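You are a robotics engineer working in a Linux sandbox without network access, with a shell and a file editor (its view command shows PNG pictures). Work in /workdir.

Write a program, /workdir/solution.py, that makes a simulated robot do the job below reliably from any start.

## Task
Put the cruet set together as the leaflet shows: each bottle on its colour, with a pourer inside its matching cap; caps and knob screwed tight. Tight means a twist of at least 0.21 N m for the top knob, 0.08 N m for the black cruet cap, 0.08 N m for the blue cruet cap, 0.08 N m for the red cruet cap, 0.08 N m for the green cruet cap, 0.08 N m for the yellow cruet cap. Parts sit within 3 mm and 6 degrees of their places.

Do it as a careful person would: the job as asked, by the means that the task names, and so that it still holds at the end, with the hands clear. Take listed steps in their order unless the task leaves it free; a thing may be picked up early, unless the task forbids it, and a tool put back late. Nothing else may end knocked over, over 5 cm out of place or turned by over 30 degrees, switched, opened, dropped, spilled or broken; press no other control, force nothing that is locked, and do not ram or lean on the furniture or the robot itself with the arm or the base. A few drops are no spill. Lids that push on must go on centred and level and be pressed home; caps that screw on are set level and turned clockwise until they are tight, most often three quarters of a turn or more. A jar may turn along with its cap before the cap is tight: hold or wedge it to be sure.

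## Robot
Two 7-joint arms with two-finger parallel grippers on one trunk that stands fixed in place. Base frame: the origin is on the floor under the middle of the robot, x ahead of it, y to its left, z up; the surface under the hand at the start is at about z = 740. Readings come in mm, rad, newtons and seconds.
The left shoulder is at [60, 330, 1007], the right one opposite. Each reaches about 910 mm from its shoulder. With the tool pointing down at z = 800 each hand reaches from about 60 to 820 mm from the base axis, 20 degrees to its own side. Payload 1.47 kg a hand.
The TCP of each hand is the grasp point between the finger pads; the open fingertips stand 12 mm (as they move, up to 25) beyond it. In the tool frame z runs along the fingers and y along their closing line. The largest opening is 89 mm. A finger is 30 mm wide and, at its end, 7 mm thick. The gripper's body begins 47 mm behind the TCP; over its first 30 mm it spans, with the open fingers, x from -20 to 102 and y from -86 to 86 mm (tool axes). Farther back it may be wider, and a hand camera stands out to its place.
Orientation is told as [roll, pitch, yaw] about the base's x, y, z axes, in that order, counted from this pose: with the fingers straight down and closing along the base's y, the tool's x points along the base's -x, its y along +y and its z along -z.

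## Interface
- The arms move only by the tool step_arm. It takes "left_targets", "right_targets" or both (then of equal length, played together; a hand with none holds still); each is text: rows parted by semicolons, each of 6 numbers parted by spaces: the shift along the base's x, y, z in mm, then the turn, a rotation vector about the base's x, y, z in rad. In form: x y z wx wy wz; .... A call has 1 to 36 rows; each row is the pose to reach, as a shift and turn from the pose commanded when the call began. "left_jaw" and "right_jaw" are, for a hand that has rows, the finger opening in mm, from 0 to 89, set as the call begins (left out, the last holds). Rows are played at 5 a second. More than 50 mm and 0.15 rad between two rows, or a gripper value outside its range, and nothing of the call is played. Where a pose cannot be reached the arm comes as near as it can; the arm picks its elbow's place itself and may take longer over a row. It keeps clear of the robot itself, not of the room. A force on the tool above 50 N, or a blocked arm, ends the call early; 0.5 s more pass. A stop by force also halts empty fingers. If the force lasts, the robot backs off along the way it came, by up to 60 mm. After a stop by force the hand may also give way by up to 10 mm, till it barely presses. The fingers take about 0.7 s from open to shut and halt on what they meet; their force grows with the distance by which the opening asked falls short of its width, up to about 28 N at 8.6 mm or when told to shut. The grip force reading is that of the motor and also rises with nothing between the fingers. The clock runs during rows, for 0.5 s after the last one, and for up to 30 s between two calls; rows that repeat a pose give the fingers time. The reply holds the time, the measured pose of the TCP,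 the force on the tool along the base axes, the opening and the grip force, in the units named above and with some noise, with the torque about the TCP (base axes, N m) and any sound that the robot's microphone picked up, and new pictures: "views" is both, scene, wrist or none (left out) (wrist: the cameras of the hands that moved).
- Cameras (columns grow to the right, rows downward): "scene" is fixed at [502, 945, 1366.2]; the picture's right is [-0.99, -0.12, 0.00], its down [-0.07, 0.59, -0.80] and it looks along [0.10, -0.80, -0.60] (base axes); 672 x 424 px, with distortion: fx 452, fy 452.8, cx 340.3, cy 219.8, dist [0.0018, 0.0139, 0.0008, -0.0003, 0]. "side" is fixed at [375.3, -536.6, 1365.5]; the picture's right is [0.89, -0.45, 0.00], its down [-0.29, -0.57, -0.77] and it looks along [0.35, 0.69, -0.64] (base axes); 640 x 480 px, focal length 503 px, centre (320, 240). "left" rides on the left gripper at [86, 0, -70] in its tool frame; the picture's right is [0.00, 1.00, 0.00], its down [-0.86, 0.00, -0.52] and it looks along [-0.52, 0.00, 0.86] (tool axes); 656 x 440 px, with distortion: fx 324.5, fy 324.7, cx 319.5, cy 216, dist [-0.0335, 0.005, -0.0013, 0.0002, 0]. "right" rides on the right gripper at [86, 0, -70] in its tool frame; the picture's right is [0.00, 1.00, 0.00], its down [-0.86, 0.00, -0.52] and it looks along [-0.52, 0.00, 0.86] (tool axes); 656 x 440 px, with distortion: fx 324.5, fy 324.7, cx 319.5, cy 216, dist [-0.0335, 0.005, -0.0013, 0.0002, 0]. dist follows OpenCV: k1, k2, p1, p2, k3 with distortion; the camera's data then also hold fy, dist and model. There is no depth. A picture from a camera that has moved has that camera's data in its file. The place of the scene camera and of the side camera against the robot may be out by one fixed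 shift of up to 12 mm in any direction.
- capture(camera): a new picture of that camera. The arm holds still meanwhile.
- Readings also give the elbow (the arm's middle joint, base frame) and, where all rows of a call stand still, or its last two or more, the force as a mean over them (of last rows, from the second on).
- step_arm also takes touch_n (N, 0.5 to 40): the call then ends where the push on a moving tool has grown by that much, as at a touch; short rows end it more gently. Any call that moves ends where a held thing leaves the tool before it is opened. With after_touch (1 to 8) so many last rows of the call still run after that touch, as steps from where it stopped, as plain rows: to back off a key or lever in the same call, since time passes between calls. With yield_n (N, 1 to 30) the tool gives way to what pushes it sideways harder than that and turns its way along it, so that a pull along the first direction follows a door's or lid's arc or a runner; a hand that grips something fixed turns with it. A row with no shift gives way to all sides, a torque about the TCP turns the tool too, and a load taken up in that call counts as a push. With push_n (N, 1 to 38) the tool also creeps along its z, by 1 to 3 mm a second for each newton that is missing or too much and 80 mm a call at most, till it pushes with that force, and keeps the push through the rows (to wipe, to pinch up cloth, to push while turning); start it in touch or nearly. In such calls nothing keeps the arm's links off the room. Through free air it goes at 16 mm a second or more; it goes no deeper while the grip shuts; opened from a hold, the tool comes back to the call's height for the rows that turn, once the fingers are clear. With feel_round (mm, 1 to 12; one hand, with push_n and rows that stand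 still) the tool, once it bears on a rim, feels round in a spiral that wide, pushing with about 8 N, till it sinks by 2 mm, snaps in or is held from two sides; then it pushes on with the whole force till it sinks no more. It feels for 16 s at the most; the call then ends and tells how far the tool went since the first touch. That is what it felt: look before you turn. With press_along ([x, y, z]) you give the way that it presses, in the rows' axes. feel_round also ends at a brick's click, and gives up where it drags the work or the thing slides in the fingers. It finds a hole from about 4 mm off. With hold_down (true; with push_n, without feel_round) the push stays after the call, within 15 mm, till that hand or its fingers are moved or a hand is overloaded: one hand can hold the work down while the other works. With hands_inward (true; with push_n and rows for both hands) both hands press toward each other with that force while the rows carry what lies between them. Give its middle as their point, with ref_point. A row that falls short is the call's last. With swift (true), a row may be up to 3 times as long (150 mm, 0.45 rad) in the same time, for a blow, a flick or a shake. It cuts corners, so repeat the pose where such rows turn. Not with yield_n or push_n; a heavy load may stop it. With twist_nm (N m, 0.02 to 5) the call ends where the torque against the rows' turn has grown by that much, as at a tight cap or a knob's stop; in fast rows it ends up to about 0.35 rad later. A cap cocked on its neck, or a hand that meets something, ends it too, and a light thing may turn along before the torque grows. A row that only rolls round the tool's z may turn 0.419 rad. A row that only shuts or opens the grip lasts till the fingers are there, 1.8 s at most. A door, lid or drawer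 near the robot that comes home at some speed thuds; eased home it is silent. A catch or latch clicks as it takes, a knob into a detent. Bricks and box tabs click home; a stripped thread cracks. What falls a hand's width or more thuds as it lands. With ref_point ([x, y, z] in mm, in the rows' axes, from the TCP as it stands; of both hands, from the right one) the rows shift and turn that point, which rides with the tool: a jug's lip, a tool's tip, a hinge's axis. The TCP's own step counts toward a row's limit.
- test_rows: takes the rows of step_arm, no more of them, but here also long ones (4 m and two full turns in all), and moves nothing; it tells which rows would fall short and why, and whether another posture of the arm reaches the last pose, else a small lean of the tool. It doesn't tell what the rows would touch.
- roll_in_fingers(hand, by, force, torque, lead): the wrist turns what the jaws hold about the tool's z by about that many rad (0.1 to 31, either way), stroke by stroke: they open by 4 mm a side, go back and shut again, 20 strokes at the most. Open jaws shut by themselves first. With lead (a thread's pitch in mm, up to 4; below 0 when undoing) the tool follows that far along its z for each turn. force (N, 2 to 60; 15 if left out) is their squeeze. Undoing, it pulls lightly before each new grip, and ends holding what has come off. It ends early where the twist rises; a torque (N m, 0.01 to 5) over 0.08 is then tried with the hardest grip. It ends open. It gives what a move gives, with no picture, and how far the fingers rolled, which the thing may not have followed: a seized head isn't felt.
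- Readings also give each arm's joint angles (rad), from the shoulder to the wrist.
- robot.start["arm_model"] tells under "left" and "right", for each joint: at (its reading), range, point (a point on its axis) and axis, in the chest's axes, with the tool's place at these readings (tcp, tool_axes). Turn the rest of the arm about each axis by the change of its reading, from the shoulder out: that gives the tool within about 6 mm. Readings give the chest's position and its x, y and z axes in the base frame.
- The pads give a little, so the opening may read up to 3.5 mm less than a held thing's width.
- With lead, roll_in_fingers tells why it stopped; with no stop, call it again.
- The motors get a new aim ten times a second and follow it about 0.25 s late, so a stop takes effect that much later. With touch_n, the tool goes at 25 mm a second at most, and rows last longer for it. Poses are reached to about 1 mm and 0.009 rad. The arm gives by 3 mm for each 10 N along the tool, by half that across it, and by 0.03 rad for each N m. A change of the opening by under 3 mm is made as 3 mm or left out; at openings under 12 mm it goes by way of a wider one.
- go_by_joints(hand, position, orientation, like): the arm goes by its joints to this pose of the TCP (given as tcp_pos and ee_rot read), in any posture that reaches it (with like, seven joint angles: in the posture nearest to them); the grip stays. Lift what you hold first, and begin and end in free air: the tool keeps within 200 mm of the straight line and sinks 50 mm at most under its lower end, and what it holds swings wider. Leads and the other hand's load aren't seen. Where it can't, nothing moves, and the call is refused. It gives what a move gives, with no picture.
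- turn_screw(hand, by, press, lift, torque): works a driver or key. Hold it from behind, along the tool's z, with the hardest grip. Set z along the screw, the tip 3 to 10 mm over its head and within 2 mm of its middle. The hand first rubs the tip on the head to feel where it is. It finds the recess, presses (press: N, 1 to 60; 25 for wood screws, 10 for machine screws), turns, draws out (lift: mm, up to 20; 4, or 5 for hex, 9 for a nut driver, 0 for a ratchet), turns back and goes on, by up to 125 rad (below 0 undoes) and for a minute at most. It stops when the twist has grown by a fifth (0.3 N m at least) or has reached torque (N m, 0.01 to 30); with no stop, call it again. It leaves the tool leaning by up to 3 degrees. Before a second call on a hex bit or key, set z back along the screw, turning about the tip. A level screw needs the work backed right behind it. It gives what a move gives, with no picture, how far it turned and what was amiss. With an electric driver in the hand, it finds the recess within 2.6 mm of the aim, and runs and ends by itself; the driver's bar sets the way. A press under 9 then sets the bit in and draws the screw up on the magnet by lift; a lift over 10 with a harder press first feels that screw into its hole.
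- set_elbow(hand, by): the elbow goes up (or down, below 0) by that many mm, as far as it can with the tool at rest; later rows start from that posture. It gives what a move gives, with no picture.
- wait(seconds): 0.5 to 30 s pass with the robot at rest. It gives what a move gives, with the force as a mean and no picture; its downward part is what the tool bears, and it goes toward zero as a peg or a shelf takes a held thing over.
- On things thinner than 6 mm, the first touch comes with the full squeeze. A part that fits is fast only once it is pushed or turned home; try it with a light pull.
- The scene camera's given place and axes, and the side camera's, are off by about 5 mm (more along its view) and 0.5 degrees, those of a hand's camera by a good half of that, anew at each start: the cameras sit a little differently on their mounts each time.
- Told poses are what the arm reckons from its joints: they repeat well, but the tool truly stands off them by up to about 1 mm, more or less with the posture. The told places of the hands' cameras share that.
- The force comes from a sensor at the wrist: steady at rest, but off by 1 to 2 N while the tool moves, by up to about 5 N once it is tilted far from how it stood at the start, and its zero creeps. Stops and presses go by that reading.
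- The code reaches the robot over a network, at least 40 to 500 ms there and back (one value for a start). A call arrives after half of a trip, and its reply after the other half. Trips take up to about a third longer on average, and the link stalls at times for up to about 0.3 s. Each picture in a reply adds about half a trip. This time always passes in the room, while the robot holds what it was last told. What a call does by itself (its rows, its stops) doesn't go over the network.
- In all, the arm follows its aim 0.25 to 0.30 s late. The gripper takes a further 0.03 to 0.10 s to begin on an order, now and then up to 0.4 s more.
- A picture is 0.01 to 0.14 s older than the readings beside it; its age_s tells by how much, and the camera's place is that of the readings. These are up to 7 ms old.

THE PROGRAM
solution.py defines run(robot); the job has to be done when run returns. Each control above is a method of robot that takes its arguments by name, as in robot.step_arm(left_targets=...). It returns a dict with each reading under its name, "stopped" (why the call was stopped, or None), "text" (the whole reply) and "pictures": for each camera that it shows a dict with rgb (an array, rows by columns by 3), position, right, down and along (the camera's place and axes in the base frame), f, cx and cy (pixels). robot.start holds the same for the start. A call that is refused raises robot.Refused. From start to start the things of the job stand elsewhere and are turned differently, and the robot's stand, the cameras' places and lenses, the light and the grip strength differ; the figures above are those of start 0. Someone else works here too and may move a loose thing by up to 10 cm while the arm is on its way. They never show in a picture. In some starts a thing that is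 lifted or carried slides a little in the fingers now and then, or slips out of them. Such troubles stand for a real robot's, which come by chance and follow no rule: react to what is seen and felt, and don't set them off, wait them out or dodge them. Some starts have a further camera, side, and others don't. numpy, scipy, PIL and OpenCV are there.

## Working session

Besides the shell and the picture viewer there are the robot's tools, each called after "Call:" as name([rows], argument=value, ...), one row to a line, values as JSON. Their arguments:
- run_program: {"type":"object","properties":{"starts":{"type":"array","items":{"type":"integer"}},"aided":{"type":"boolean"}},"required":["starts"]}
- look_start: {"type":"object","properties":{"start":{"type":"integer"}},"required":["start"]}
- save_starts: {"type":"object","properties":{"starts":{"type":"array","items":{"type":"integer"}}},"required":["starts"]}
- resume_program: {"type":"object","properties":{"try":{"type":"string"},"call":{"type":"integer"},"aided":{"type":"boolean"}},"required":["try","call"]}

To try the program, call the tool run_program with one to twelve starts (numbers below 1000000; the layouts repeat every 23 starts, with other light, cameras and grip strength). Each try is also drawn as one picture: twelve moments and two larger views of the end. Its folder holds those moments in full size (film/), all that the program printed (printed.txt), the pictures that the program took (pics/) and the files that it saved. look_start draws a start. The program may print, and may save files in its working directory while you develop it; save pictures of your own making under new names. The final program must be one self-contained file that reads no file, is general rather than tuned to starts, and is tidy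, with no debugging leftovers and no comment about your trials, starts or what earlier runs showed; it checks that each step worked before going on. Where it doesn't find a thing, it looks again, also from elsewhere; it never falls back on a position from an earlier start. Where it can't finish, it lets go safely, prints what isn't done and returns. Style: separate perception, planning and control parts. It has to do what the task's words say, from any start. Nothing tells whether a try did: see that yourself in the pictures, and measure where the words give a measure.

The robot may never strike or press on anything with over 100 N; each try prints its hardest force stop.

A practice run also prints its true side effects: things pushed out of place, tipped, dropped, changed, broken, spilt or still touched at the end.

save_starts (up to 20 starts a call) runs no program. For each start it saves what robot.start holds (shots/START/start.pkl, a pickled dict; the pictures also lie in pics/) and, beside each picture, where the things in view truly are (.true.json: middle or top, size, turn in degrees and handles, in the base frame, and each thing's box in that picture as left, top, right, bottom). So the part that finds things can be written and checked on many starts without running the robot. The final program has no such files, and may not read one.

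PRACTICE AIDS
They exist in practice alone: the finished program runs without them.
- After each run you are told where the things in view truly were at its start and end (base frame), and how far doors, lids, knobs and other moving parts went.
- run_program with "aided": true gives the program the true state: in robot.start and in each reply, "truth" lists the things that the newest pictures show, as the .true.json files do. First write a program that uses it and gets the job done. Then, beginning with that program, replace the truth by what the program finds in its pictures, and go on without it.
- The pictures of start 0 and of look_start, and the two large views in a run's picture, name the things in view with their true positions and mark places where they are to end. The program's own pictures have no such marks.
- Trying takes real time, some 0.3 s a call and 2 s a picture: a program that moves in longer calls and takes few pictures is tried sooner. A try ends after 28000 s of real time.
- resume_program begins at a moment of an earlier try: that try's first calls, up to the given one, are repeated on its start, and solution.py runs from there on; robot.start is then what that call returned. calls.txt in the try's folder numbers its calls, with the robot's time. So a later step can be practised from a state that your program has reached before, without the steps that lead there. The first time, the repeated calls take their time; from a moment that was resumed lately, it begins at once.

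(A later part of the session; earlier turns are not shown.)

View /workdir/runs/044_start207000/film.png

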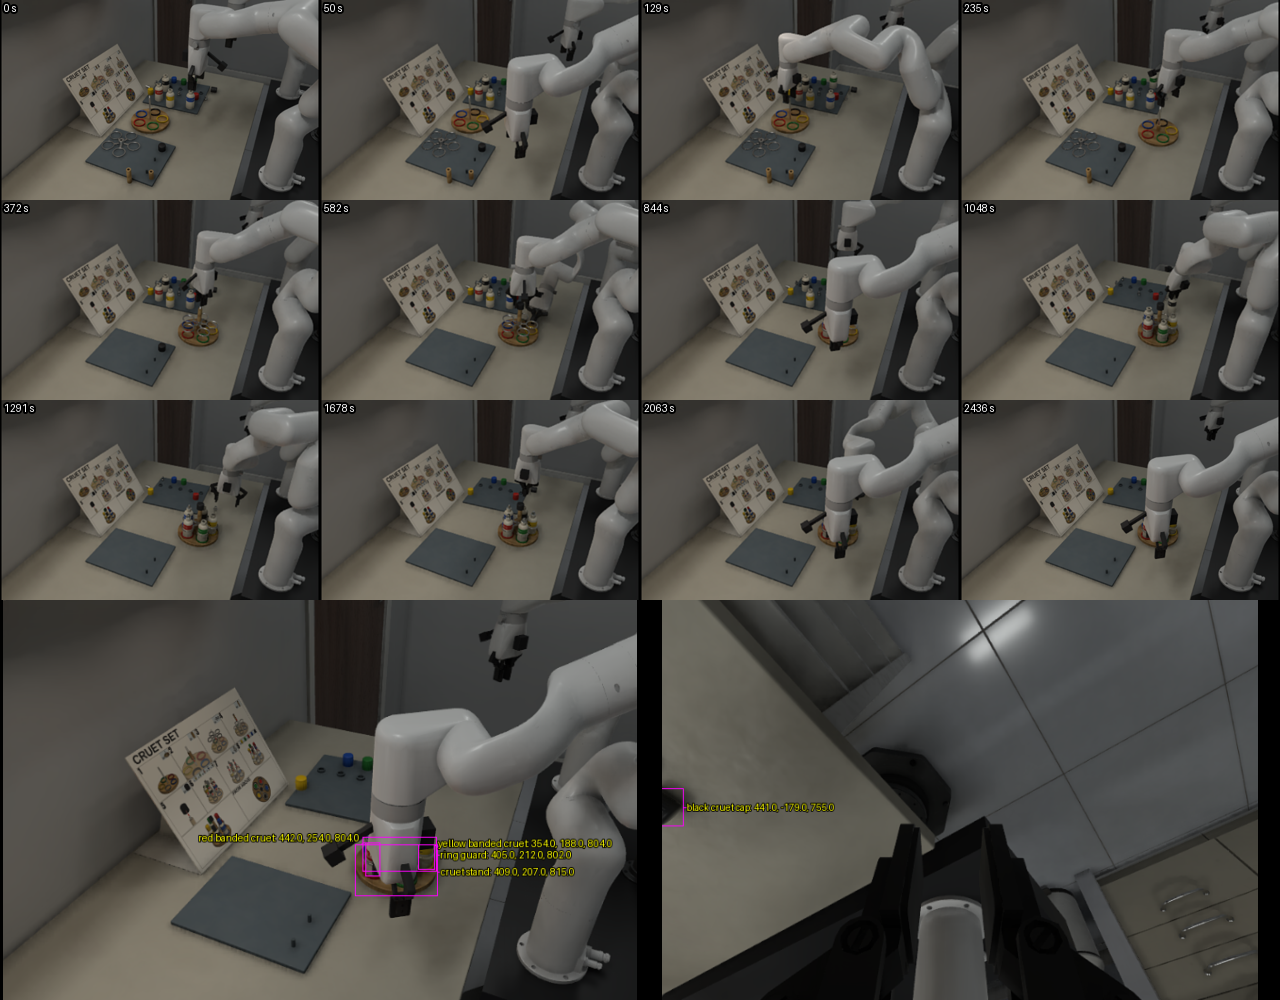

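```bash
cd /workdir && cat src/60_job.py
```

```text
# --------------------------------------------------------------------------------------------
# The job: looking
# --------------------------------------------------------------------------------------------

# Where each camera goes to see the whole table (x, y, the hand's lean in degrees), and how these
# places are shifted from one survey to the next.
SURVEY = {"left": [(470, 600, 36), (670, 600, 33), (670, 380, 33), (670, 160, 33), (470, 160, 36), (470, 380, 36),
                   (380, 160, 0), (390, 380, 0), (380, 640, 8)],
          "right": [(470, -240, 36), (690, -240, 33), (690, -110, 33), (670, 20, 33), (470, 20, 36), (470, -110, 36),
                    (380, 20, 0), (380, -160, 0), (390, -360, 0)]}
SURVEY_SHIFTS = [(0, 0, 0), (-30, -60, 0), (15, 60, 0)]


class Lookout:
    """Moves the cameras about and keeps the bench up to date."""

    def __init__(self, robot):
        self.robot, self.bench = robot, Bench()
        self.arms = {side: Arm(robot, side) for side in SIDES}
        self.left, self.right = self.arms.values()
        self.finger_views = []
        self.survey_shifts = cycle(SURVEY_SHIFTS)

    def use(self, side):
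        """An arm, with the other one out of its way."""
        self.arms["left" if side == "right" else "right"].park(self.bench.relief())
        return self.arms[side]

    def look_from(self, arm, pose, opening=None):
        arm.travel(pose, self.bench.relief(), opening)
        if arm.aim.origin[2] > pose.origin[2] + 5 and arm.glide(pose, touch_n=4):
            raise Setback(f"the {arm.side} hand met something")
        return arm.look()

    def calibrate_cameras(self):
        """Learns from each hand's own fingers how its camera sits, and from the bare table its colour cast."""
        finger_views = []
        for arm in self.arms.values():
            arm.home()
        for arm in self.arms.values():
            arm.glide(Pose(np.array([380, arm.shoulder[1], 930]), hand_axes(0.0, 25 * DEG)), jaw=0)
            views = [arm.look()]
            arm.grip(89)
            views.append(arm.look())
            find_fingers(arm.camera, views)
            calibrate(views)
            arm.camera.tint = table_tint(views[0])
            finger_views += views
        self.finger_views = finger_views

    def sweep(self):
        """Views of the whole table."""
        shift, views = next(self.survey_shifts), []
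        for side in ("right", "left"):
            arm = self.use(side)
            for x, y, lean in SURVEY[side]:
                eye = np.array([x, y, TABLE + 315]) + shift
                axes = hand_axes(arm.outward(eye), lean * DEG)
                views.append(self.look_from(arm, Pose(eye - axes @ EYE, axes), 89))
        return views

    def survey(self):
        """Finds the stand and the loose parts anew; returns whether it found all."""
        bench, views = self.bench, self.sweep()
        if not bench.mats:
            mats = find_mats(views)
            if len(mats) < 2:
                raise Setback("the mats were not found")
            *bench.mats, bench.leaflet = calibrate(self.finger_views, views, [*mats, find_leaflet(views, mats)])
        stand = find_stand(views, stand_with(tuple(bench.fitted)))
        if not stand:
            raise Setback("the stand was not found")
        bench.stand = replace(stand, shape=STAND)
        wanted = [part.kind for part in KIT if part not in bench.fitted]
        finder = Finder(views, [stand, bench.leaflet], bench.mats, work_area(bench.mats))
        bench.loose = [upmost(part) for part in finder.find(wanted)]
        LOG('SURVEY', brief(stand), len(wanted), len(bench.loose), *map(brief, bench.loose))
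        return len(bench.loose) == len(wanted)

    def see_stand(self, view, others=()):
        """Takes the stand's place from a view."""
        bench = self.bench
        stand = track(bench.assembly(), [view], [*bench.loose, *others])
        if stand.score < 0.35:
            LOG('LOST', brief(stand))
            raise Setback("the stand is not where it was")
        bench.stand = replace(stand, shape=STAND)
        bench.stand = refine(bench.stand, [view], SLIDE_AND_TURN, [*bench.things(bench.stand), *others], (3, 2, 2))
        LOG('STAND', brief(stand), brief(bench.stand))

    def look_at_stand(self, step=KIT[0], twist=0):
        """A view with the left camera over a seat on the stand; the twist is in degrees."""
        arm, place = self.left, self.bench.on_stand(step).origin
        axes = hand_axes(arm.outward(place) + twist * DEG)
        view = self.look_from(arm, Pose(at_height(place, CRUISE) - axes @ [35, 0, 0], axes), 89)
        self.see_stand(view)
        return view

    def inspect(self, part, grasp):
        """Finds a loose part anew from close by, if possible with the hand that is to take it."""
        bench, relief, views = self.bench, self.bench.relief(), []
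        for arm in sorted(self.arms.values(), key=lambda arm: arm.side != grasp.side):
            for pose in viewpoints(arm, part, grasp.pose, bench.things(part), relief, 2 if stands(part) else 3):
                if self.use(arm.side).can_visit([(pose, None)], relief):
                    views.append(self.look_from(arm, pose, 89))
            if len(views) >= 2:
                break
        seen = find_again(part, views, bench.things(part), bench.mats)
        LOG('INSPECT', brief(part), '->', brief(seen)); near(self.robot, part)
        if not seen:
            raise Setback(f"the {part.name} is not where it was")
        bench.loose[bench.loose.index(part)] = seen
        return seen

    def see_load(self, view):
        """Takes the height of the left hand's load in its fingers, and the stand's place, from a view."""
        arm = self.left
        held = arm.load.at(arm.pose)
        arm.load = replace(arm.load, part=find_in_hand(held, view), pose=arm.pose)
        LOG('INHAND', arm.load.part.origin[2] - held.origin[2], brief(held)); near(self.robot, held)
        self.see_stand(view, [arm.load.part])

    def sees_on_rod(self, step):
        """Whether the short sleeve or the guard shows in its seat, from one of several sides."""
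        bench = self.bench
        for twist in (0, 70, -70):
            view = self.look_at_stand(step, twist)
            seat = bench.on_stand(step)
            if step.shape is GUARD:
                seen = find_guard_turn(seat, view, bench.things())
            else:
                seen = refine(seat, [view], (2, 2, 4, 0, 0, 0), bench.things(), (6, 4, 3, 2))
            LOG('CHECK', step.name, seen.origin - seat.origin, '%.2f' % presence(seen, view, bench.things())); near(self.robot, seat)
            shows = presence(seen, view, bench.things()) > LEAST_PRESENCE[step.shape]
            if shows and norm(seen.origin - seat.origin) < 4:
                return True
        return False

    def feels_on_rod(self, step):
        """Whether the fingers, shut on the rod, find the long sleeve there."""
        arm, (station, width) = self.left, STANDING_GRIP[step.shape]
        self.look_at_stand(step)
        pose = grip_pose(self.bench.on_stand(step), station, width, arm.aim.axes)
        arm.travel(pose, self.bench.relief(), width + 14)
        approach(arm, pose)
        arm.grip(0)
        found = abs(arm.opening - width) < 3.5
        arm.grip(width + 14)
        return found

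    def feel_seat(self, step):
        """How far the top of what is in a seat stands above that of a seated part."""
        seat = self.bench.on_stand(step)
        radial = heading_of(seat.origin - self.bench.stand.origin)
        self.look_at_stand(step, wrap(radial - self.left.outward(seat.origin), np.pi) / DEG)
        return touch_top(self.left, self.bench.on_stand(step))


# --------------------------------------------------------------------------------------------
# The job: fetching
# --------------------------------------------------------------------------------------------

class Fetcher(Lookout):
    """Moves loose things about."""

    def choose(self, part, at_hand=None, keep_off=None):
        """The best grasp that an arm can carry out, and a pose to let go at, or None if the part can go to its seat."""
        bench, relief = self.bench, self.bench.relief(part)
        if stands(part) and keep_off is None:
            for grasp in grasps(self.left, part, relief, straight=True)[:12]:
                if self.use("left").can_visit([(grasp.pose, None)], bench.relief()):
                    return grasp, None
        spots = free_spots(bench.relief(part, keep_off=keep_off), bench.mats)
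        for grasp, release in islice(transfers(part, relief, spots, at_hand), 60):
            if self.use(grasp.side).can_visit([(grasp.pose, None), (release, grasp)], relief):
                return grasp, release
        return None, None

    def take(self, part, keep_off=None):
        """Looks closely at a part and picks it up. Returns it in the left hand, or set down in a better way.

        Returns None if it cannot be taken.
        """
        bench = self.bench
        for arm in self.arms.values():
            if arm.wound_up:
                arm.park(bench.relief())
        grasp, _ = self.choose(part, None, keep_off)
        if grasp:
            part = self.inspect(part, grasp)
            self.arms[grasp.side].raise_elbow()
            grasp, release = self.choose(part, grasp.side, keep_off)
        if not grasp:
            return None
        arm = self.arms[grasp.side]
        LOG('GRASP', arm.side, '%.1f' % grasp.merit, grasp.opening, arm.coordinates(grasp.pose), arm.coordinates(release) if release else 'final')
        pick(arm, grasp, bench.relief())
        bench.loose.remove(part)
        if not withdraw(arm):
            lever_off(arm, bench.relief())
            raise Setback(f"the {part.name} sat tight on the mat")
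        if release:
            part = upmost(set_down(arm, release, bench.relief()))
            bench.loose.append(part)
        return part

    def make_room(self, place):
        """Moves one of the loose parts round a place away from it."""
        for part in sorted(self.bench.loose, key=lambda part: apart(part.middle, place) - part.shape.radius):
            if 10 < apart(part.middle, place) < 150 + part.shape.radius and self.take(part, keep_off=place):
                return
        raise Setback("there is no room for the hand")

    def fetch(self, step):
        """Gets a part for this step into the left hand, upright."""
        for _ in range(7):
            parts = [part for part in self.bench.loose if part.kind == step.kind]
            if not parts:
                raise Setback(f"the {step.name} was not found")
            parts.sort(key=lambda part: 300 * part.tilt + apart(part.origin, self.left.shoulder))
            if not any(map(self.take, parts)):
                self.make_room(parts[0].middle)
            if self.left.load:
                return
        raise Setback(f"the {step.name} could not be stood up")

    def put_aside(self, arm):
        """Takes a load to a free spot if it can, lowers it till it touches and lets go."""
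        bench = self.bench
        relief, wary = bench.relief(), bench.relief(keep_off=bench.stand.origin)
        spots = free_spots(wary, bench.mats)
        for _, pose in (way for spot in spots for way in set_downs(arm, arm.load, [spot], relief)[:3]):
            if arm.can_visit([(pose, arm.load)], relief):
                with suppress(OutOfReach):
                    arm.travel(pose, wary)
                break
        lower(arm, arm.aim.raised(TABLE - arm.load.at(arm.aim).skin()[:, 2].min()), MOST_SAG, 3)
        let_go(arm, 6)

    def clear_hands(self):
        """Lets go of everything and parks both hands."""
        for arm in sorted(self.arms.values(), key=lambda arm: not arm.load):
            if arm.load and (self.bench.relief().depth(arm.load.at(arm.pose).skin()) < -8 or withdraw(arm)):
                self.put_aside(arm)
            arm.load = None
            if arm.squeeze > 5:
                arm.grip(arm.opening + 8)
            arm.park(self.bench.relief())

    def draw_up_stand(self):
        """Brings the stand to where both hands can work on it, by its rod or by its knob."""
        bench = self.bench
        self.look_at_stand()
        if bench.work_spot is None or apart(bench.work_spot, bench.stand.origin) > 15:
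            bench.work_spot = work_spot(bench.relief(bench.stand, *bench.fitted), bench.mats)
            LOG('SPOT', bench.work_spot)
            if apart(bench.work_spot, bench.stand.origin) > 15:
                arm, handle = self.use("left"), bench.on_stand(KIT[3]) if KIT[3] in bench.fitted else bench.stand
                station, width = STANDING_GRIP[handle.shape]
                pose = grip_pose(handle, station, width, hand_axes(arm.outward(handle.origin)))
                pick(arm, Grasp("left", bench.assembly(), pose, width, 44), bench.relief())
                arm.glide(arm.aim.raised(25), 8, rest=0)
                release = arm.load.pose_for(bench.work_spot, pose.axes)
                stand = set_down(arm, release, bench.relief(bench.stand, *bench.fitted))
                bench.stand = resting(STAND, stand.origin, TABLE, stand.heading)
                self.look_at_stand()


# --------------------------------------------------------------------------------------------
# The job: the leaflet's steps
# --------------------------------------------------------------------------------------------

class Assembler(Fetcher):
    """Goes through the leaflet's steps, looking before each and checking it afterwards."""
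    SETBACKS_A_TASK, SETBACKS_IN_ALL = 6, 24

    def __init__(self, robot):
        super().__init__(robot)
        self.done, self.setbacks = set(), 0

    def set_up_stand(self, step):
        """Draws the stand up and looks at it from all sides, which also tells more closely how the left camera sits."""
        bench = self.bench
        self.draw_up_stand()
        views = [self.look_at_stand(step, twist) for twist in (45, 135, -135, -45)]
        bench.stand, = calibrate(self.finger_views, views, [bench.stand], bench.loose)
        LOG('CAL', brief(bench.stand), self.left.camera.shift, self.left.camera.turn * 1000)

    def aim_at_seat(self, step):
        """Looks at the load and at its seat; returns the pose that puts the one in the other."""
        arm, bench = self.left, self.bench
        goal = seating(arm, arm.load, bench.on_stand(step), bench.relief())
        beside = goal.moved(-45 * goal.axes[:, 0] + (WAY_IN[step.shape][0] + 20) * UP)
        view = self.look_from(arm, arm.above(beside, arm.load, bench.relief()))
        self.see_load(view)
        seat = bench.on_stand(step)
        if step in BENEATH:
            below = BENEATH[step]
            neck = refine(bench.on_stand(below), [view], SLIDE, [arm.load.part, *bench.things(below)], (6, 4, 3, 2))
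            LOG('NECK', (neck.origin - seat.origin)[:2], neck.score)
            if neck.score > 0.22 and apart(neck.origin, seat.origin) < 3:
                seat = replace(seat, origin=at_height(neck.origin, seat.origin[2]))
            elif not self.setbacks:
                raise Setback(f"the {below.name} does not show in its seat")
        return seating(arm, arm.load, seat, bench.relief())

    def off_seat(self, step):
        """How far the load is from its seat."""
        return self.left.load.at(self.left.pose).origin - self.bench.on_stand(step).origin

    def insert(self, step):
        """Lowers the load into its seat. If it stops on a rim, it aims anew and then also feels round for the hole."""
        arm, (entry, inside, rest) = self.left, WAY_IN[step.shape]
        for attempt in range(3):
            goal = self.aim_at_seat(step).raised(rest)
            arm.travel(goal, self.bench.relief())
            height = lower(arm, goal, entry - rest + 7, 1.5)
            if step in ON_ROD and height > 2.5:
                jiggle(arm)
                height = lower(arm, goal, entry, 1.5)
            if abs(height) > 2.5:
                self.see_load(arm.look())
            if attempt and inside < self.off_seat(step)[2] < entry + 4:
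                arm.play([arm.aim] * 3, feel_round=4, push_n=6)
                lower(arm, arm.aim.raised(rest - self.off_seat(step)[2]), entry, 1.5)
                self.see_load(arm.look())
            off = self.off_seat(step)
            if (off[2] < inside and norm(off[:2]) < 5) or not withdraw(arm):
                return
        raise Setback(f"the {step.name} did not go in")

    def take_out(self, part):
        """Takes hold of a part that sits askew under the left hand."""
        arm, (station, width) = self.left, STANDING_GRIP[part.shape]
        pose = grip_pose(part, station, width, arm.aim.axes)
        arm.grip(width + 30)
        lower(arm, pose.raised(4), 12, np.inf)
        arm.grip(0)
        if arm.opening > 5:
            arm.load = Grasp("left", part, arm.pose, arm.opening, width + 30)

    def check_seat(self, step):
        """Finds out and notes whether a part of the kit is in its seat. One that sits askew is taken out."""
        bench = self.bench
        self.use("left")
        if step.shape in LEAST_PRESENCE:
            there = seated = self.sees_on_rod(step)
        elif step.shape is LONG_SLEEVE:
            there = seated = self.feels_on_rod(step)
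        else:
            proud = self.feel_seat(step)
            there, seated = proud > -3.4, -1.5 < proud < (WAY_IN[step.shape][1] if step.shape in THREADS else 1.5)
        bench.fitted = [part for part in KIT if (seated if part is step else part in bench.fitted)]
        self.done.discard(("fit", None if seated else step))
        if there and not seated:
            self.take_out(bench.on_stand(step).raised(proud))
            raise Setback(f"the {step.name} sat askew")
        return seated

    def require(self, step):
        if not self.check_seat(step):
            raise Setback(f"the {step.name} is not in its seat")

    def fit(self, step):
        """Puts a part in its seat; a knob or a cap is also started on its thread."""
        arm = self.left
        LOG('==== FIT', step.name)
        if self.setbacks and self.check_seat(step):
            return
        if self.setbacks and step in BENEATH:
            self.require(BENEATH[step])
        if self.setbacks and step.shape is not KNOB:  # at that step there is neither bare rod nor knob to hold
            self.draw_up_stand()
        self.fetch(step)
        self.insert(step)
        part = let_go(arm, 4)
        if step.shape in THREADS:
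            begin = grip_pose(part, *STANDING_GRIP[step.shape], hand_axes(arm.outward(part.origin) + 2.3))
            Screwing(arm, step.shape, begin, 4.6).run_down(1 if step.shape is KNOB else 2.1, 0.06)
        self.require(step)

    def align_guard(self, step):
        """Turns the guard till its rings are right over the stand's."""
        arm, bench = self.use("left"), self.bench
        for _ in range(4):
            view = self.look_at_stand()
            seat = bench.on_stand(step)
            guard = find_guard_turn(seat, view, bench.things(step))
            error = wrap(guard.heading - seat.heading, SLOT_ANGLE)
            LOG('GUARD', '%.1f' % (error / DEG), brief(guard)); near(self.robot, guard); near(self.robot, bench.stand)
            if abs(error) < 1.2 * DEG:
                return
            pose = ring_grip(arm, guard, bench.relief(step))
            arm.travel(pose, bench.relief(), RING_WIDTH + 10)
            approach(arm, pose)
            clasp(arm, RING_WIDTH)
            arm.play([pose.moved(turn=-UP * angle, about=seat.origin) for angle in np.linspace(0, error, 8)])
            arm.grip(RING_WIDTH + 10)
        raise Setback("the guard's rings are not over the stand's")

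    def hold_stand(self):
        """Presses the stand down with the right hand."""
        bench = self.bench
        for _ in range(3):
            pose = pressing(self.right, bench.stand, bench.relief())
            if self.right.clearance(pose.raised(2), 0, bench.relief()) < 0:
                self.make_room(pose.to_base(-80 * UP))
        arm = self.use("right")
        arm.travel(pose, bench.relief(), 0)
        arm.raise_elbow()
        approach(arm, pose.raised(6))
        if not arm.glide(pose.raised(-6), 1, touch_n=3):
            raise Setback("the right hand missed the stand")
        arm.glide(arm.aim.raised(-4), 1)

    def screw_home(self, part, screwing, strokes):
        """Tightens a knob or a cap, and checks by its torque and by its height that it is home."""
        if not screwing.tighten(strokes):
            raise Setback(f"the {part.name} did not get tight")
        if touch_top(self.left, part) > 1.6:
            screwing.undo(1.5)
            raise Setback(f"the {part.name} is not screwed home")

    def tighten_knob(self, step):
        """Screws the knob tight while the right hand holds the stand."""
        LOG('==== TIGHTEN knob')
        arm, bench = self.left, self.bench
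        self.draw_up_stand()
        self.hold_stand()
        self.look_at_stand()
        knob = bench.on_stand(step)
        begin = grip_pose(knob.raised(4), *STANDING_GRIP[KNOB], hand_axes(arm.outward(knob.origin) + 2.3))
        arm.travel(begin, bench.relief(), 42)
        approach(arm, begin)
        screwing = Screwing(arm, KNOB, begin, 4.6)
        screwing.run_down(8, 0.09)
        self.screw_home(knob, screwing, 3)
        self.clear_hands()

    def turn_stand(self, angle):
        """Turns the stand clockwise by its knob, lifted just enough to be free of the table."""
        arm, bench = self.left, self.bench
        knob = bench.on_stand(KIT[3])
        begin = grip_pose(knob, *STANDING_GRIP[KNOB], hand_axes(arm.outward(knob.origin) + angle / 2))
        arm.travel(begin, bench.relief(), 42)
        approach(arm, begin)
        clasp(arm, STANDING_GRIP[KNOB][1])
        arm.glide(begin.raised(4.5), 2)
        arm.glide(begin.moved(4.5 * UP, -UP * angle), swing=0.1, twist_nm=0.2)
        arm.glide(Pose(begin.origin, arm.aim.axes), 2)
        arm.grip(42)
        bench.stand = bench.stand.moved(turn=UP * begin.turn_to(arm.pose))

    def turn_needed(self, step):
        """How far the stand has to turn clockwise for a slot to face the right hand; a little past that will do."""
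        heading = self.bench.stand.heading if self.bench.stand else 0.0
        return (heading + heading_of(-step.origin) - HOLD_HEADING + 0.2) % (2 * np.pi) - 0.2

    def present(self, step):
        """Turns the stand till a slot faces the right hand."""
        for _ in range(5):
            self.draw_up_stand()
            LOG('AHEAD', self.turn_needed(step))
            if self.turn_needed(step) < 0.2:
                return
            self.turn_stand(min(self.turn_needed(step), 3))
        raise Setback("the stand did not turn")

    def tighten_cap(self, step):
        """Screws a cap tight while the right hand holds its bottle."""
        LOG('==== TIGHTEN', step.name)
        left, right, bench = self.left, self.right, self.bench
        if self.setbacks:
            self.require(step)
        self.present(step)
        cap = bench.on_stand(step)
        hold = holding(replace(cap, origin=at_height(cap.origin, bench.stand.middle[2])))
        ready = hold.moved(-70 * level(HOLD_HEADING))
        if norm(right.pose.origin - ready.origin) > 30:
            self.use("right").travel(ready, bench.relief(), 60)
            right.raise_elbow()
        approach(right, ready)
        approach(right, hold)
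        clasp(right, 41)
        axes = hand_axes(HOLD_HEADING)
        view = self.look_from(left, Pose(at_height(cap.origin, CRUISE) - axes @ [20, 0, 0], axes), 42)
        seen = refine(cap, [view], SLIDE, bench.things(step), (8, 6, 4, 3, 2))
        LOG('CAP', seen.origin - cap.origin, seen.score); near(self.robot, cap)
        begin, sweep = cap_stroke(left, seen)
        left.glide(replace(begin, origin=at_height(begin.origin, CRUISE)))
        approach(left, begin)
        self.screw_home(seen, Screwing(left, CAP, begin, sweep), 16)
        right.grip(60)
        right.glide(ready, 15)

    def tasks(self):
        """What is still to be done, in order: for each a verb, a part of the kit and the method."""
        short_sleeve, guard, long_sleeve, knob, *cruet_parts = KIT
        tasks = [("make ready for", short_sleeve, self.set_up_stand), ("fit", short_sleeve, self.fit),
                 ("fit", guard, self.fit), ("align", guard, self.align_guard), ("fit", long_sleeve, self.fit),
                 ("fit", knob, self.fit), ("tighten", knob, self.tighten_knob), ("check", guard, self.align_guard),
                 *(("fit", step, self.fit) for step in cruet_parts),
                 *(("tighten", cap, self.tighten_cap) for cap in sorted(KIT[-5:], key=self.turn_needed))]
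        return [task for task in tasks if task[:2] not in self.done]

    def get_bearings(self):
        """Frees the hands and finds everything, at the outset and after a setback."""
        if not self.finger_views:
            self.calibrate_cameras()
        if self.setbacks:
            self.clear_hands()
        if not self.survey() and not self.setbacks:
            self.survey()

    def run(self):
        """Does the tasks; after a setback it lets go, looks over the table and takes up what is left."""
        total = RESTORE(self)
        while self.tasks() and self.setbacks < self.SETBACKS_A_TASK and total < self.SETBACKS_IN_ALL:
            verb, step, method = self.tasks()[0]
            try:
                if self.setbacks or not self.bench.stand:
                    self.get_bearings()
                SAVE(self)
                method(step)
                self.done.add((verb, step))
                self.setbacks = 0
            except (Setback, self.robot.Refused) as setback:
                print(f"Setback on trying to {verb} the {step.name}: {setback}")
                self.setbacks, total = self.setbacks + 1, total + 1
        for _ in range(3):
            with suppress(Setback, self.robot.Refused):
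                self.clear_hands()
                break
        left_over = "; ".join(f"{verb} the {step.name}" for verb, step, _ in self.tasks())
        print(f"Not done: {left_over}." if left_over else "The cruet set is assembled.")


def run(robot):
    Assembler(robot).run()
```

```bash
cd /workdir && cat src/00_head.py src/40_planning.py
```

```text
"""Assembles the cruet set in the order of its leaflet.

The left hand fits every part. The right hand brings far parts within its reach and holds the
work while the knob and the caps are tightened. All things are found with the hand cameras.

Parts of this file: geometry, catalogue, perception, planning, control, the job.
Lengths are in mm, angles in rad, forces in N and torques in N m; places are in the base frame.
"""
from collections import Counter
from contextlib import suppress
from copy import copy
from dataclasses import dataclass, field, replace
from functools import cached_property, lru_cache
from itertools import cycle, islice, product

import cv2
import numpy as np
from scipy import ndimage
from scipy.spatial.transform import Rotation


class Setback(Exception):
    """A step did not work out."""


class OutOfReach(Setback):
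    """An arm did not get to a pose because of its own limits."""


# --------------------------------------------------------------------------------------------
# Geometry
# --------------------------------------------------------------------------------------------

DEG = np.pi / 180
UP = np.array([0.0, 0.0, 1.0])
norm = np.linalg.norm


def wrap(angle, period=2 * np.pi):
    """The equivalent angle that is nearest to zero."""
    return (angle + period / 2) % period - period / 2


def unit(vector):
    return vector / (norm(vector) + 1e-12)


def across(vector, direction):
    """The part of a vector that is square to a direction."""
    return vector - direction * (vector @ direction) / (direction @ direction)


def level(heading):
    """The horizontal unit vector with this heading."""
    return np.stack([np.cos(heading), np.sin(heading), np.zeros_like(heading)], -1)


def heading_of(vector):
    return np.arctan2(vector[1], vector[0])


def turned(rotation_vector):
    return Rotation.from_rotvec(rotation_vector).as_matrix()


def tilted(heading, tilt):
    """Axes whose z is tilted from the vertical toward a heading, with y level."""
    return turned(UP * heading) @ turned([0.0, tilt, 0.0])


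def at_height(point, z):
    return np.array([point[0], point[1], z], float)


def apart(a, b):
    """Horizontal distance."""
    return np.hypot(a[0] - b[0], a[1] - b[1])


def box_distance(excess):
    """Distance from a box, negative inside, given how far a point exceeds it along each axis."""
    return norm(np.maximum(excess, 0), axis=-1) + np.minimum(excess.max(-1), 0)


def headings(period, step):
    """Headings that part a period evenly; both are given in degrees."""
    return np.arange(0, period, step) * DEG


def hand_axes(heading, lean=0.0, toward=None):
    """Tool axes: pointing down with the camera on the side of a heading, then leant toward it or toward another."""
    return turned(lean * np.cross(level(heading if toward is None else toward), UP)) @ tilted(heading, 0) * [1, -1, -1]


class Frame:
    """Something with an origin and axes."""

    def to_base(self, points):
        return self.origin + points @ self.axes.T

    def to_own(self, points):
        return (points - self.origin) @ self.axes

    def moved(self, shift=(0, 0, 0), turn=(0, 0, 0), about=None):
        about = self.middle if about is None else about
        rotation = turned(turn)
        return replace(self, origin=about + rotation @ (self.origin - about) + shift, axes=rotation @ self.axes)

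    def raised(self, by):
        return replace(self, origin=self.origin + by * UP)

    def turn_to(self, other):
        return Rotation.from_matrix(other.axes @ self.axes.T).as_rotvec()

    def carried(self, before, after):
        """Where this ends if it rides on a frame that goes from one pose to another."""
        origin = after.to_base(before.to_own(self.origin))
        return replace(self, origin=origin, axes=after.axes @ before.axes.T @ self.axes)


@dataclass(eq=False)
class Pose(Frame):
    """A pose of a tool."""
    origin: np.ndarray
    axes: np.ndarray

    @property
    def middle(self):
        return self.origin


# --------------------------------------------------------------------------------------------
# Planning: reach, clearance and routes
# --------------------------------------------------------------------------------------------

def box_points(boxes, spacing):
    """Points all over the faces of boxes."""
    found = []
    for box in boxes:
        bounds = box.reshape(3, 2)
        grid = np.array(list(product(*(np.linspace(a, b, int(np.ceil((b - a) / spacing)) + 1) for a, b in bounds))))
        found.append(grid[((grid == bounds[:, 0]) | (grid == bounds[:, 1])).any(1)])
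    return np.vstack(found)


@lru_cache(maxsize=None)
def hand_points(opening):
    """Points on the fingers, closely spaced, and on the rest of the hand (tool axes)."""
    boxes = finger_boxes(opening)
    slim = boxes[:, 4] > fingertip(opening) - 50
    return box_points(boxes[slim], 4), box_points([*boxes[~slim], *HAND_BOXES], 14)


class Relief:
    """The height of whatever stands on the table, on a grid of 1 mm."""
    CORNER, SIZE = np.array([170, -530]), np.array([810, 1440])

    def __init__(self, things):
        heights = np.full(self.SIZE, TABLE, np.float32)
        hulls = [thing.to_base(hull) for thing in things for hull in thing.shape.hulls]
        for hull in sorted(hulls, key=lambda points: points[:, 2].max()):
            cells = np.rint(hull[:, :2] - self.CORNER).astype(np.int32)
            cv2.fillConvexPoly(heights, cv2.convexHull(cells[:, ::-1].copy()), float(hull[:, 2].max()))
        self.widened = {0: heights}

    def under(self, points, margin=0):
        """The greatest height within a margin of each point."""
        if margin not in self.widened:
            known = max(m for m in self.widened if m < margin)
            heights = self.widened[known]
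            for m in range(known, margin):
                kernel = cv2.getStructuringElement((cv2.MORPH_CROSS, cv2.MORPH_RECT)[m % 2], (3, 3))
                heights = cv2.dilate(heights, kernel)
            self.widened[margin] = heights
        cells = np.clip(np.rint(points[..., :2] - self.CORNER).astype(int), 0, self.SIZE - 1)
        return self.widened[margin][cells[..., 0], cells[..., 1]]

    def depth(self, points, margin=0):
        """How far the points have to rise to keep that margin from everything."""
        return (self.under(points, margin) - points[:, 2]).max()


SIDES = ("left", "right")
SHOULDERS = np.array([(60.0, 330.0, 1007.0), (60.0, -330.0, 1007.0)])
CRUISE = TABLE + 205


class Reach:
    """The geometry of one arm. A pose's coordinates are its place, its heading and its lean as a rotation vector."""
    STRETCH, FOLDED = 638, 215  # shoulder to wrist
    UPPER_ARM, FOREARM = 298, 351
    WRIST = box_points(np.array([(-120, 45, -50, 50, -50, 0)], float), 25)
    OUTPOSTS = np.array([(70, 0, -80), (0, 0, -280)])  # the camera and the back of the wrist, in tool axes

    def __init__(self, side):
        self.side = side
        self.shoulder = SHOULDERS[SIDES.index(side)]

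    def outward(self, place):
        return heading_of(place[:2] - self.shoulder[:2])

    def coordinates(self, pose):
        pointing, outward = pose.axes[:, 2], self.outward(pose.origin)
        lean = np.array([pointing[1], -pointing[0], 0]) / np.sinc(np.arccos(min(1.0, -pointing[2])) / np.pi)
        heading = heading_of(turned(-lean) @ pose.axes[:, 0])
        return np.array([*pose.origin, outward + wrap(heading - outward), *lean[:2]])

    @staticmethod
    def pose_at(coordinates):
        return Pose(coordinates[:3], turned([*coordinates[4:], 0]) @ hand_axes(coordinates[3]))

    def elbow(self, wrist):
        span = wrist - self.shoulder
        length = max(norm(span), self.FOLDED / 2)
        along = min(self.UPPER_ARM, (length ** 2 + self.UPPER_ARM ** 2 - self.FOREARM ** 2) / (2 * length))
        aside = np.sqrt(self.UPPER_ARM ** 2 - along ** 2)
        return self.shoulder + along * span / length + aside * unit(across(UP, span))

    def wrist(self, pose):
        """The wrist joint stands off the tool's axis, on the side of the elbow; its x points back to that axis."""
        pointing = pose.axes[:, 2]
        side = -level(self.outward(pose.origin))
        for _ in range(2):
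            side = unit(across(self.elbow(pose.origin - 247 * pointing + 76 * side) - pose.origin, pointing))
        axes = np.column_stack([-side, np.cross(pointing, side), -pointing])
        return Pose(pose.origin - 247 * pointing + 76 * side, axes)

    def twist(self, pose):
        """The angle of the last joint."""
        return heading_of(pose.axes[:, 0] @ self.wrist(pose).axes)

    def allows(self, pose):
        """Whether a pose is in reach, clear of the arms' columns and far from aiming the tool's axis at the elbow."""
        if norm(pose.to_base(self.OUTPOSTS)[:, None, :2] - SHOULDERS[:, :2], axis=2).min() < 135:
            return False
        wrist = self.wrist(pose)
        elbow = across(self.elbow(wrist.origin) - pose.origin, pose.axes[:, 2])
        leans_out = pose.axes[:, 2] @ level(self.outward(pose.origin)) > 0
        return (abs(self.twist(pose)) < 2.55 and self.FOLDED < norm(wrist.origin - self.shoulder) < self.STRETCH
                and norm(elbow) > 110 + 1.2 * max(0, elbow[2]) * leans_out)

    def bulk(self, pose, opening):
        """Points on the fingers, and on the rest of the hand and the wrist."""
        fingers, rest = (pose.to_base(points) for points in hand_points(round(opening)))
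        return fingers, np.vstack([rest, self.wrist(pose).to_base(self.WRIST)])

    def clearance(self, pose, opening, relief):
        """The room that the hand has to all sides if it comes straight down to a pose; -1 if it has none."""
        fingers, rest = self.bulk(pose, opening)
        room = -1
        for margin in (0, 1, 2, 3, 5, 8):
            if relief.depth(fingers, margin) > -1 or relief.depth(rest, margin + 6) > -4:
                break
            room = margin
        return room

    def above(self, pose, load, relief):
        """The pose, raised till the load and the hand, however far it is open, are well clear of everything."""
        points = [load.at(pose).skin()] if load else []
        openings = [load.width] if load else [20, 89]
        points = np.vstack(points + [np.vstack(self.bulk(pose, opening)) for opening in openings])
        return pose.raised(max(0, relief.depth(points, 14) + 14, MAT + 38 - points[:, 2].min()))

    def headroom(self, pose):
        """How far a pose can be raised."""
        span = self.wrist(pose).origin - self.shoulder
        return np.sqrt(max(0, (self.STRETCH - 8) ** 2 - span[:2] @ span[:2])) - span[2]

    def line(self, start, goal, step, swing=0.13):
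        """Poses that lead straight to a goal, each at most a step and a swing from the last."""
        a, b = self.coordinates(start), self.coordinates(goal)
        count = 1 + int(max(norm(b[:3] - a[:3]) / step, norm(b[3:] - a[3:]) / swing))
        while True:
            poses = [self.pose_at(c) for c in np.linspace(a, b, count + 1)]
            if all(norm(p.turn_to(q)) <= swing for p, q in zip(poses, poses[1:])):
                return poses[1:]
            count += 1

    def route(self, start, goal, load, relief):
        """Poses that lead from above a start to above a goal, closely spaced where they descend.

        A load is kept low; an empty hand goes far at full height.
        """
        way = [start, *self.line(start, goal, 7.5, 0.034)]
        least = np.array([self.above(pose, load, relief).origin[2] for pose in way])
        index = np.arange(len(way))
        slope = 6 * abs(index - index[:, None])
        heights = (ndimage.maximum_filter1d(least, 5) - slope).max(1)
        if not load and apart(start.origin, goal.origin) > 150:
            ceiling = np.array([min(CRUISE, pose.origin[2] + self.headroom(pose)) for pose in way])
            heights = np.maximum(heights, (ceiling + slope).min(1))
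        heights = np.minimum(np.maximum.accumulate(heights), np.maximum.accumulate(heights[::-1])[::-1])
        rows = (index % 4 == 0) | (index == index[-1]) | (np.gradient(heights) < -1.8)
        return [way[i].raised(heights[i] - way[i].origin[2]) for i in index[rows]]


# --------------------------------------------------------------------------------------------
# Planning: grasps, and moves that bring a part upright and within the left hand's reach
# --------------------------------------------------------------------------------------------

LEANS = (-38 * DEG, 58.1 * DEG)  # the camera is on the lower side below zero


@dataclass(eq=False)
class Grasp:
    """A hand's pose on a part; it also stands for the load while the hand holds it."""
    side: str
    part: Part
    pose: Pose
    width: float
    opening: float
    merit: float = 0.0

    def at(self, pose):
        """The part when the hand has a pose."""
        return self.part.carried(self.pose, pose)

    def pose_for(self, origin, axes):
        """The pose with these tool axes that puts the part's foot at a point."""
        return Pose(origin - self.at(Pose(np.zeros(3), axes)).origin, axes)


def stands(part):
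    return part.tilt < 15 * DEG


def grip_pose(part, station, width, axes, depth=8.0, aside=0.0):
    """The pose that has a point of the part's axis so deep between the pads and so far off their middle."""
    return Pose(part.along(station) - axes @ [aside, 0, fingertip(width) - depth], axes)


def grip_options(part, straight):
    """Tool axes, height on the part's axis, width, depth and offset on the pads of all ways to take a part."""
    if straight:
        settle = turned(np.cross(UP, part.axis)) if part.shape is GUARD else np.eye(3)
        return [(settle @ hand_axes(h), *STANDING_GRIP[part.shape], 8, 0) for h in headings(360, 7.5)]
    if abs(part.axis[2]) > 0.9:
        grip = (STANDING_GRIP if stands(part) else LYING_GRIP)[part.shape]
        leans = (0, 15, 28, 40) if stands(part) else (-35, 0, 15, 30, 45, 55)
        return [(hand_axes(h, lean * DEG), *grip, depth, aside) for h, lean, depth, aside
                in product(headings(360, 15), leans, (8, 4), (0,) if stands(part) else (-9, 0, 9))]
    crosswise = [turned(roll * DEG * part.axis) @ hand_axes(part.heading + flip, lean * DEG)
                 for flip, lean, roll in product((0, np.pi), (-35, -25, -15, 0, 15, 30, 45, 55), (0, -12, 12, -24, 24))
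                 if roll == 0 or lean in (-15, 0, 15, 30)]
    options = [(axes, *LYING_GRIP[part.shape], depth, aside)
               for axes, depth, aside in product(crosswise, (9, 6, 4), (0, -5, 5, -9, 9))]
    if part.shape.height < 75:
        options += [(hand_axes(part.heading + flip, lean * DEG), part.shape.height / 2, part.shape.height, depth, 0)
                    for flip, lean, depth in product((-np.pi / 2, np.pi / 2), (0, 15, 30), (3, 0, -3))]
    return options


def possible_grasps(reach, part, relief, options):
    """Those of the ways to take a part that an arm can come down to."""
    for axes, station, width, depth, aside in options:
        pose = grip_pose(part, station, width, axes, depth, aside)
        shut = pose.to_base(hand_points(round(width + 1.5))[0])
        if relief.depth(shut) > -1 or not (reach.allows(pose) and reach.allows(pose.raised(120))):
            continue
        if width != part.shape.height and part.shape.distance(part.to_own(shut)).min() < 0:
            continue
        rooms = {gap: reach.clearance(pose, width + 2 * gap, relief) for gap in (6, 4, 2.5)}
        gap = max(rooms, key=lambda g: min(g, rooms[g] + 0.5))
        merit = (min(gap, rooms[gap] + 0.5, 3.5) + 0.1 * (gap + rooms[gap]) + 0.3 * depth - 0.1 * abs(aside)
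                 - np.arccos(min(1.0, -axes[2, 2])) - 3 * abs(axes[2, 1]) - 0.2 * abs(reach.twist(pose)))
        if rooms[gap] >= 0:
            yield Grasp(reach.side, part, pose, width, width + 2 * gap, merit)


def grasps(reach, part, relief, straight=False):
    """The grasps of a part, the best first; straight ones are along the part's axis."""
    return sorted(possible_grasps(reach, part, relief, grip_options(part, straight)), key=lambda grasp: -grasp.merit)


def free_spots(relief, mats, count=8):
    """Flat free places that suit both arms, the roomiest first."""
    grid = np.array(list(product(np.arange(-260, 0, 15) + mats[1].origin[0], range(-200, 301, 15))))
    heights = relief.under(grid)
    flat = abs(relief.under(grid[:, None] + 30 * level(headings(360, 45))[:, :2]) - heights[:, None]).max(1) < 1
    room = sum(relief.under(grid, margin) < heights + 11 for margin in (30, 45, 60, 80, 100))
    stretch = sum(np.maximum(abs(norm(grid - Reach(side).shoulder[:2], axis=1) - 500) - 30, 0) for side in SIDES)
    cost = stretch / 40 - room + 0.5 * (heights > TABLE) + abs(grid[:, 0] - mats[1].origin[0] + 225) / 200
    spots = []
    for i in np.argsort(cost):
        if flat[i] and room[i] and heights[i] <= MAT + 1 and all(apart(grid[i], spot) > 40 for spot in spots):
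            spots.append(at_height(grid[i], heights[i]))
    return spots[:count]


def work_left(part):
    """How much handling a part still needs at a free spot; it is best stood up with its top toward the arm."""
    if stands(part):
        return 4 * part.tilt
    period = np.pi if part.shape in SLEEVES else 2 * np.pi
    away = abs(wrap(heading_of(-part.axis) - Reach("left").outward(part.origin), period))
    return 10 + 10 * part.tilt + 2 * away


def set_down_leans(part, axes, rests):
    """The leans at which a hand that took a part with these axes can let it go to rest at one of these tilts.

    A part that is nearly upright rights itself.
    """
    shape, (x, y, z) = part.shape, part.axis @ axes
    slant = 0.0 if stands(part) else min(13 * DEG, 0.42 * np.arctan2(shape.tubes[0, 4], shape.middle))
    tilts = {sign * tilt for tilt in (*rests, slant) for sign in ((1, -1) if tilt < 3 else (1,))}
    leans = {round(wrap(np.arctan2(x, -z) - tilt, np.pi if shape in SLEEVES else 2 * np.pi), 4) for tilt in tilts}
    return [lean for lean in sorted(leans) if LEANS[0] < lean < LEANS[1] and abs(y) < 0.7]


def can_be_stood_up(part, relief):
    """Whether one of the hands can take a part so as to stand it up in one go."""
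    options = [option for option in grip_options(part, False)
               if abs(part.axis @ option[0][:, 1]) < 0.1 and set_down_leans(part, option[0], [0.0])]
    return any(grasp.merit > 2.5 for side in SIDES for grasp in possible_grasps(Reach(side), part, relief, options))


def set_downs(reach, grasp, spots, relief):
    """Merits and poses of the ways in which a hand can set its load down, the best first."""
    found = []
    leans = set_down_leans(grasp.part, grasp.pose.axes, grasp.part.shape.rests) or [0.0]
    for lean, heading in product(leans, headings(360, 20)):
        axes = hand_axes(heading, lean)
        hanging = upmost(grasp.at(Pose(np.zeros(3), axes)))
        foot = at_height(hanging.middle, hanging.skin()[:, 2].min())
        fall = max(0, foot[2] + 1.1 - (hand_points(round(grasp.width))[0] @ axes[2]).min())
        for rank, spot in enumerate(spots if fall < (2.5 if stands(hanging) else 12) else []):
            pose = Pose(spot - foot + fall * UP, axes)
            if not reach.allows(pose) or relief.depth(grasp.at(pose).skin(), 8) > 0.5:
                continue
            if reach.clearance(pose, grasp.width + 12, relief) >= 5 and reach.allows(pose.raised(120)):
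                awkward = abs(reach.twist(pose)) * (0.2 + abs(lean))
                found.append((-work_left(upmost(grasp.at(pose))) - 0.3 * fall - 0.3 * rank - awkward, pose))
                break
    return sorted(found, key=lambda option: -option[0])


def transfers(part, relief, spots, at_hand):
    """Grasps, each with a pose to let go at, that bring a part to one of the spots and nearer to standing.

    The best come first, with a preference for the side that is at hand. Those after which the part
    still cannot be stood up come last.
    """
    found = []
    for reach in map(Reach, SIDES):
        tried = Counter()
        for grasp in grasps(reach, part, relief):
            slant = tuple(np.rint(8 * part.axis @ grasp.pose.axes))
            tried[slant] += 1
            if tried[slant] > (2 if stands(part) else 6):
                continue
            for rank, (merit, pose) in enumerate(set_downs(reach, grasp, spots, relief)):
                after = upmost(grasp.at(pose))
                gains = work_left(after) < work_left(part) - 1 or apart(after.middle, part.middle) > 30
                if gains and (rank < 3 or not stands(after)):
                    found.append((grasp.merit + merit + 1.5 * (reach.side == at_hand), grasp, pose, after))
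    promising, others = {}, []
    for _, grasp, pose, after in sorted(found, key=lambda option: -option[0]):
        key = (*np.rint(after.middle / 10), *np.rint(8 * after.axis))
        if key not in promising and len(promising) < 30:
            promising[key] = stands(after) or can_be_stood_up(after, relief)
        if promising.get(key):
            yield grasp, pose
        else:
            others.append((grasp, pose))
    yield from others
```

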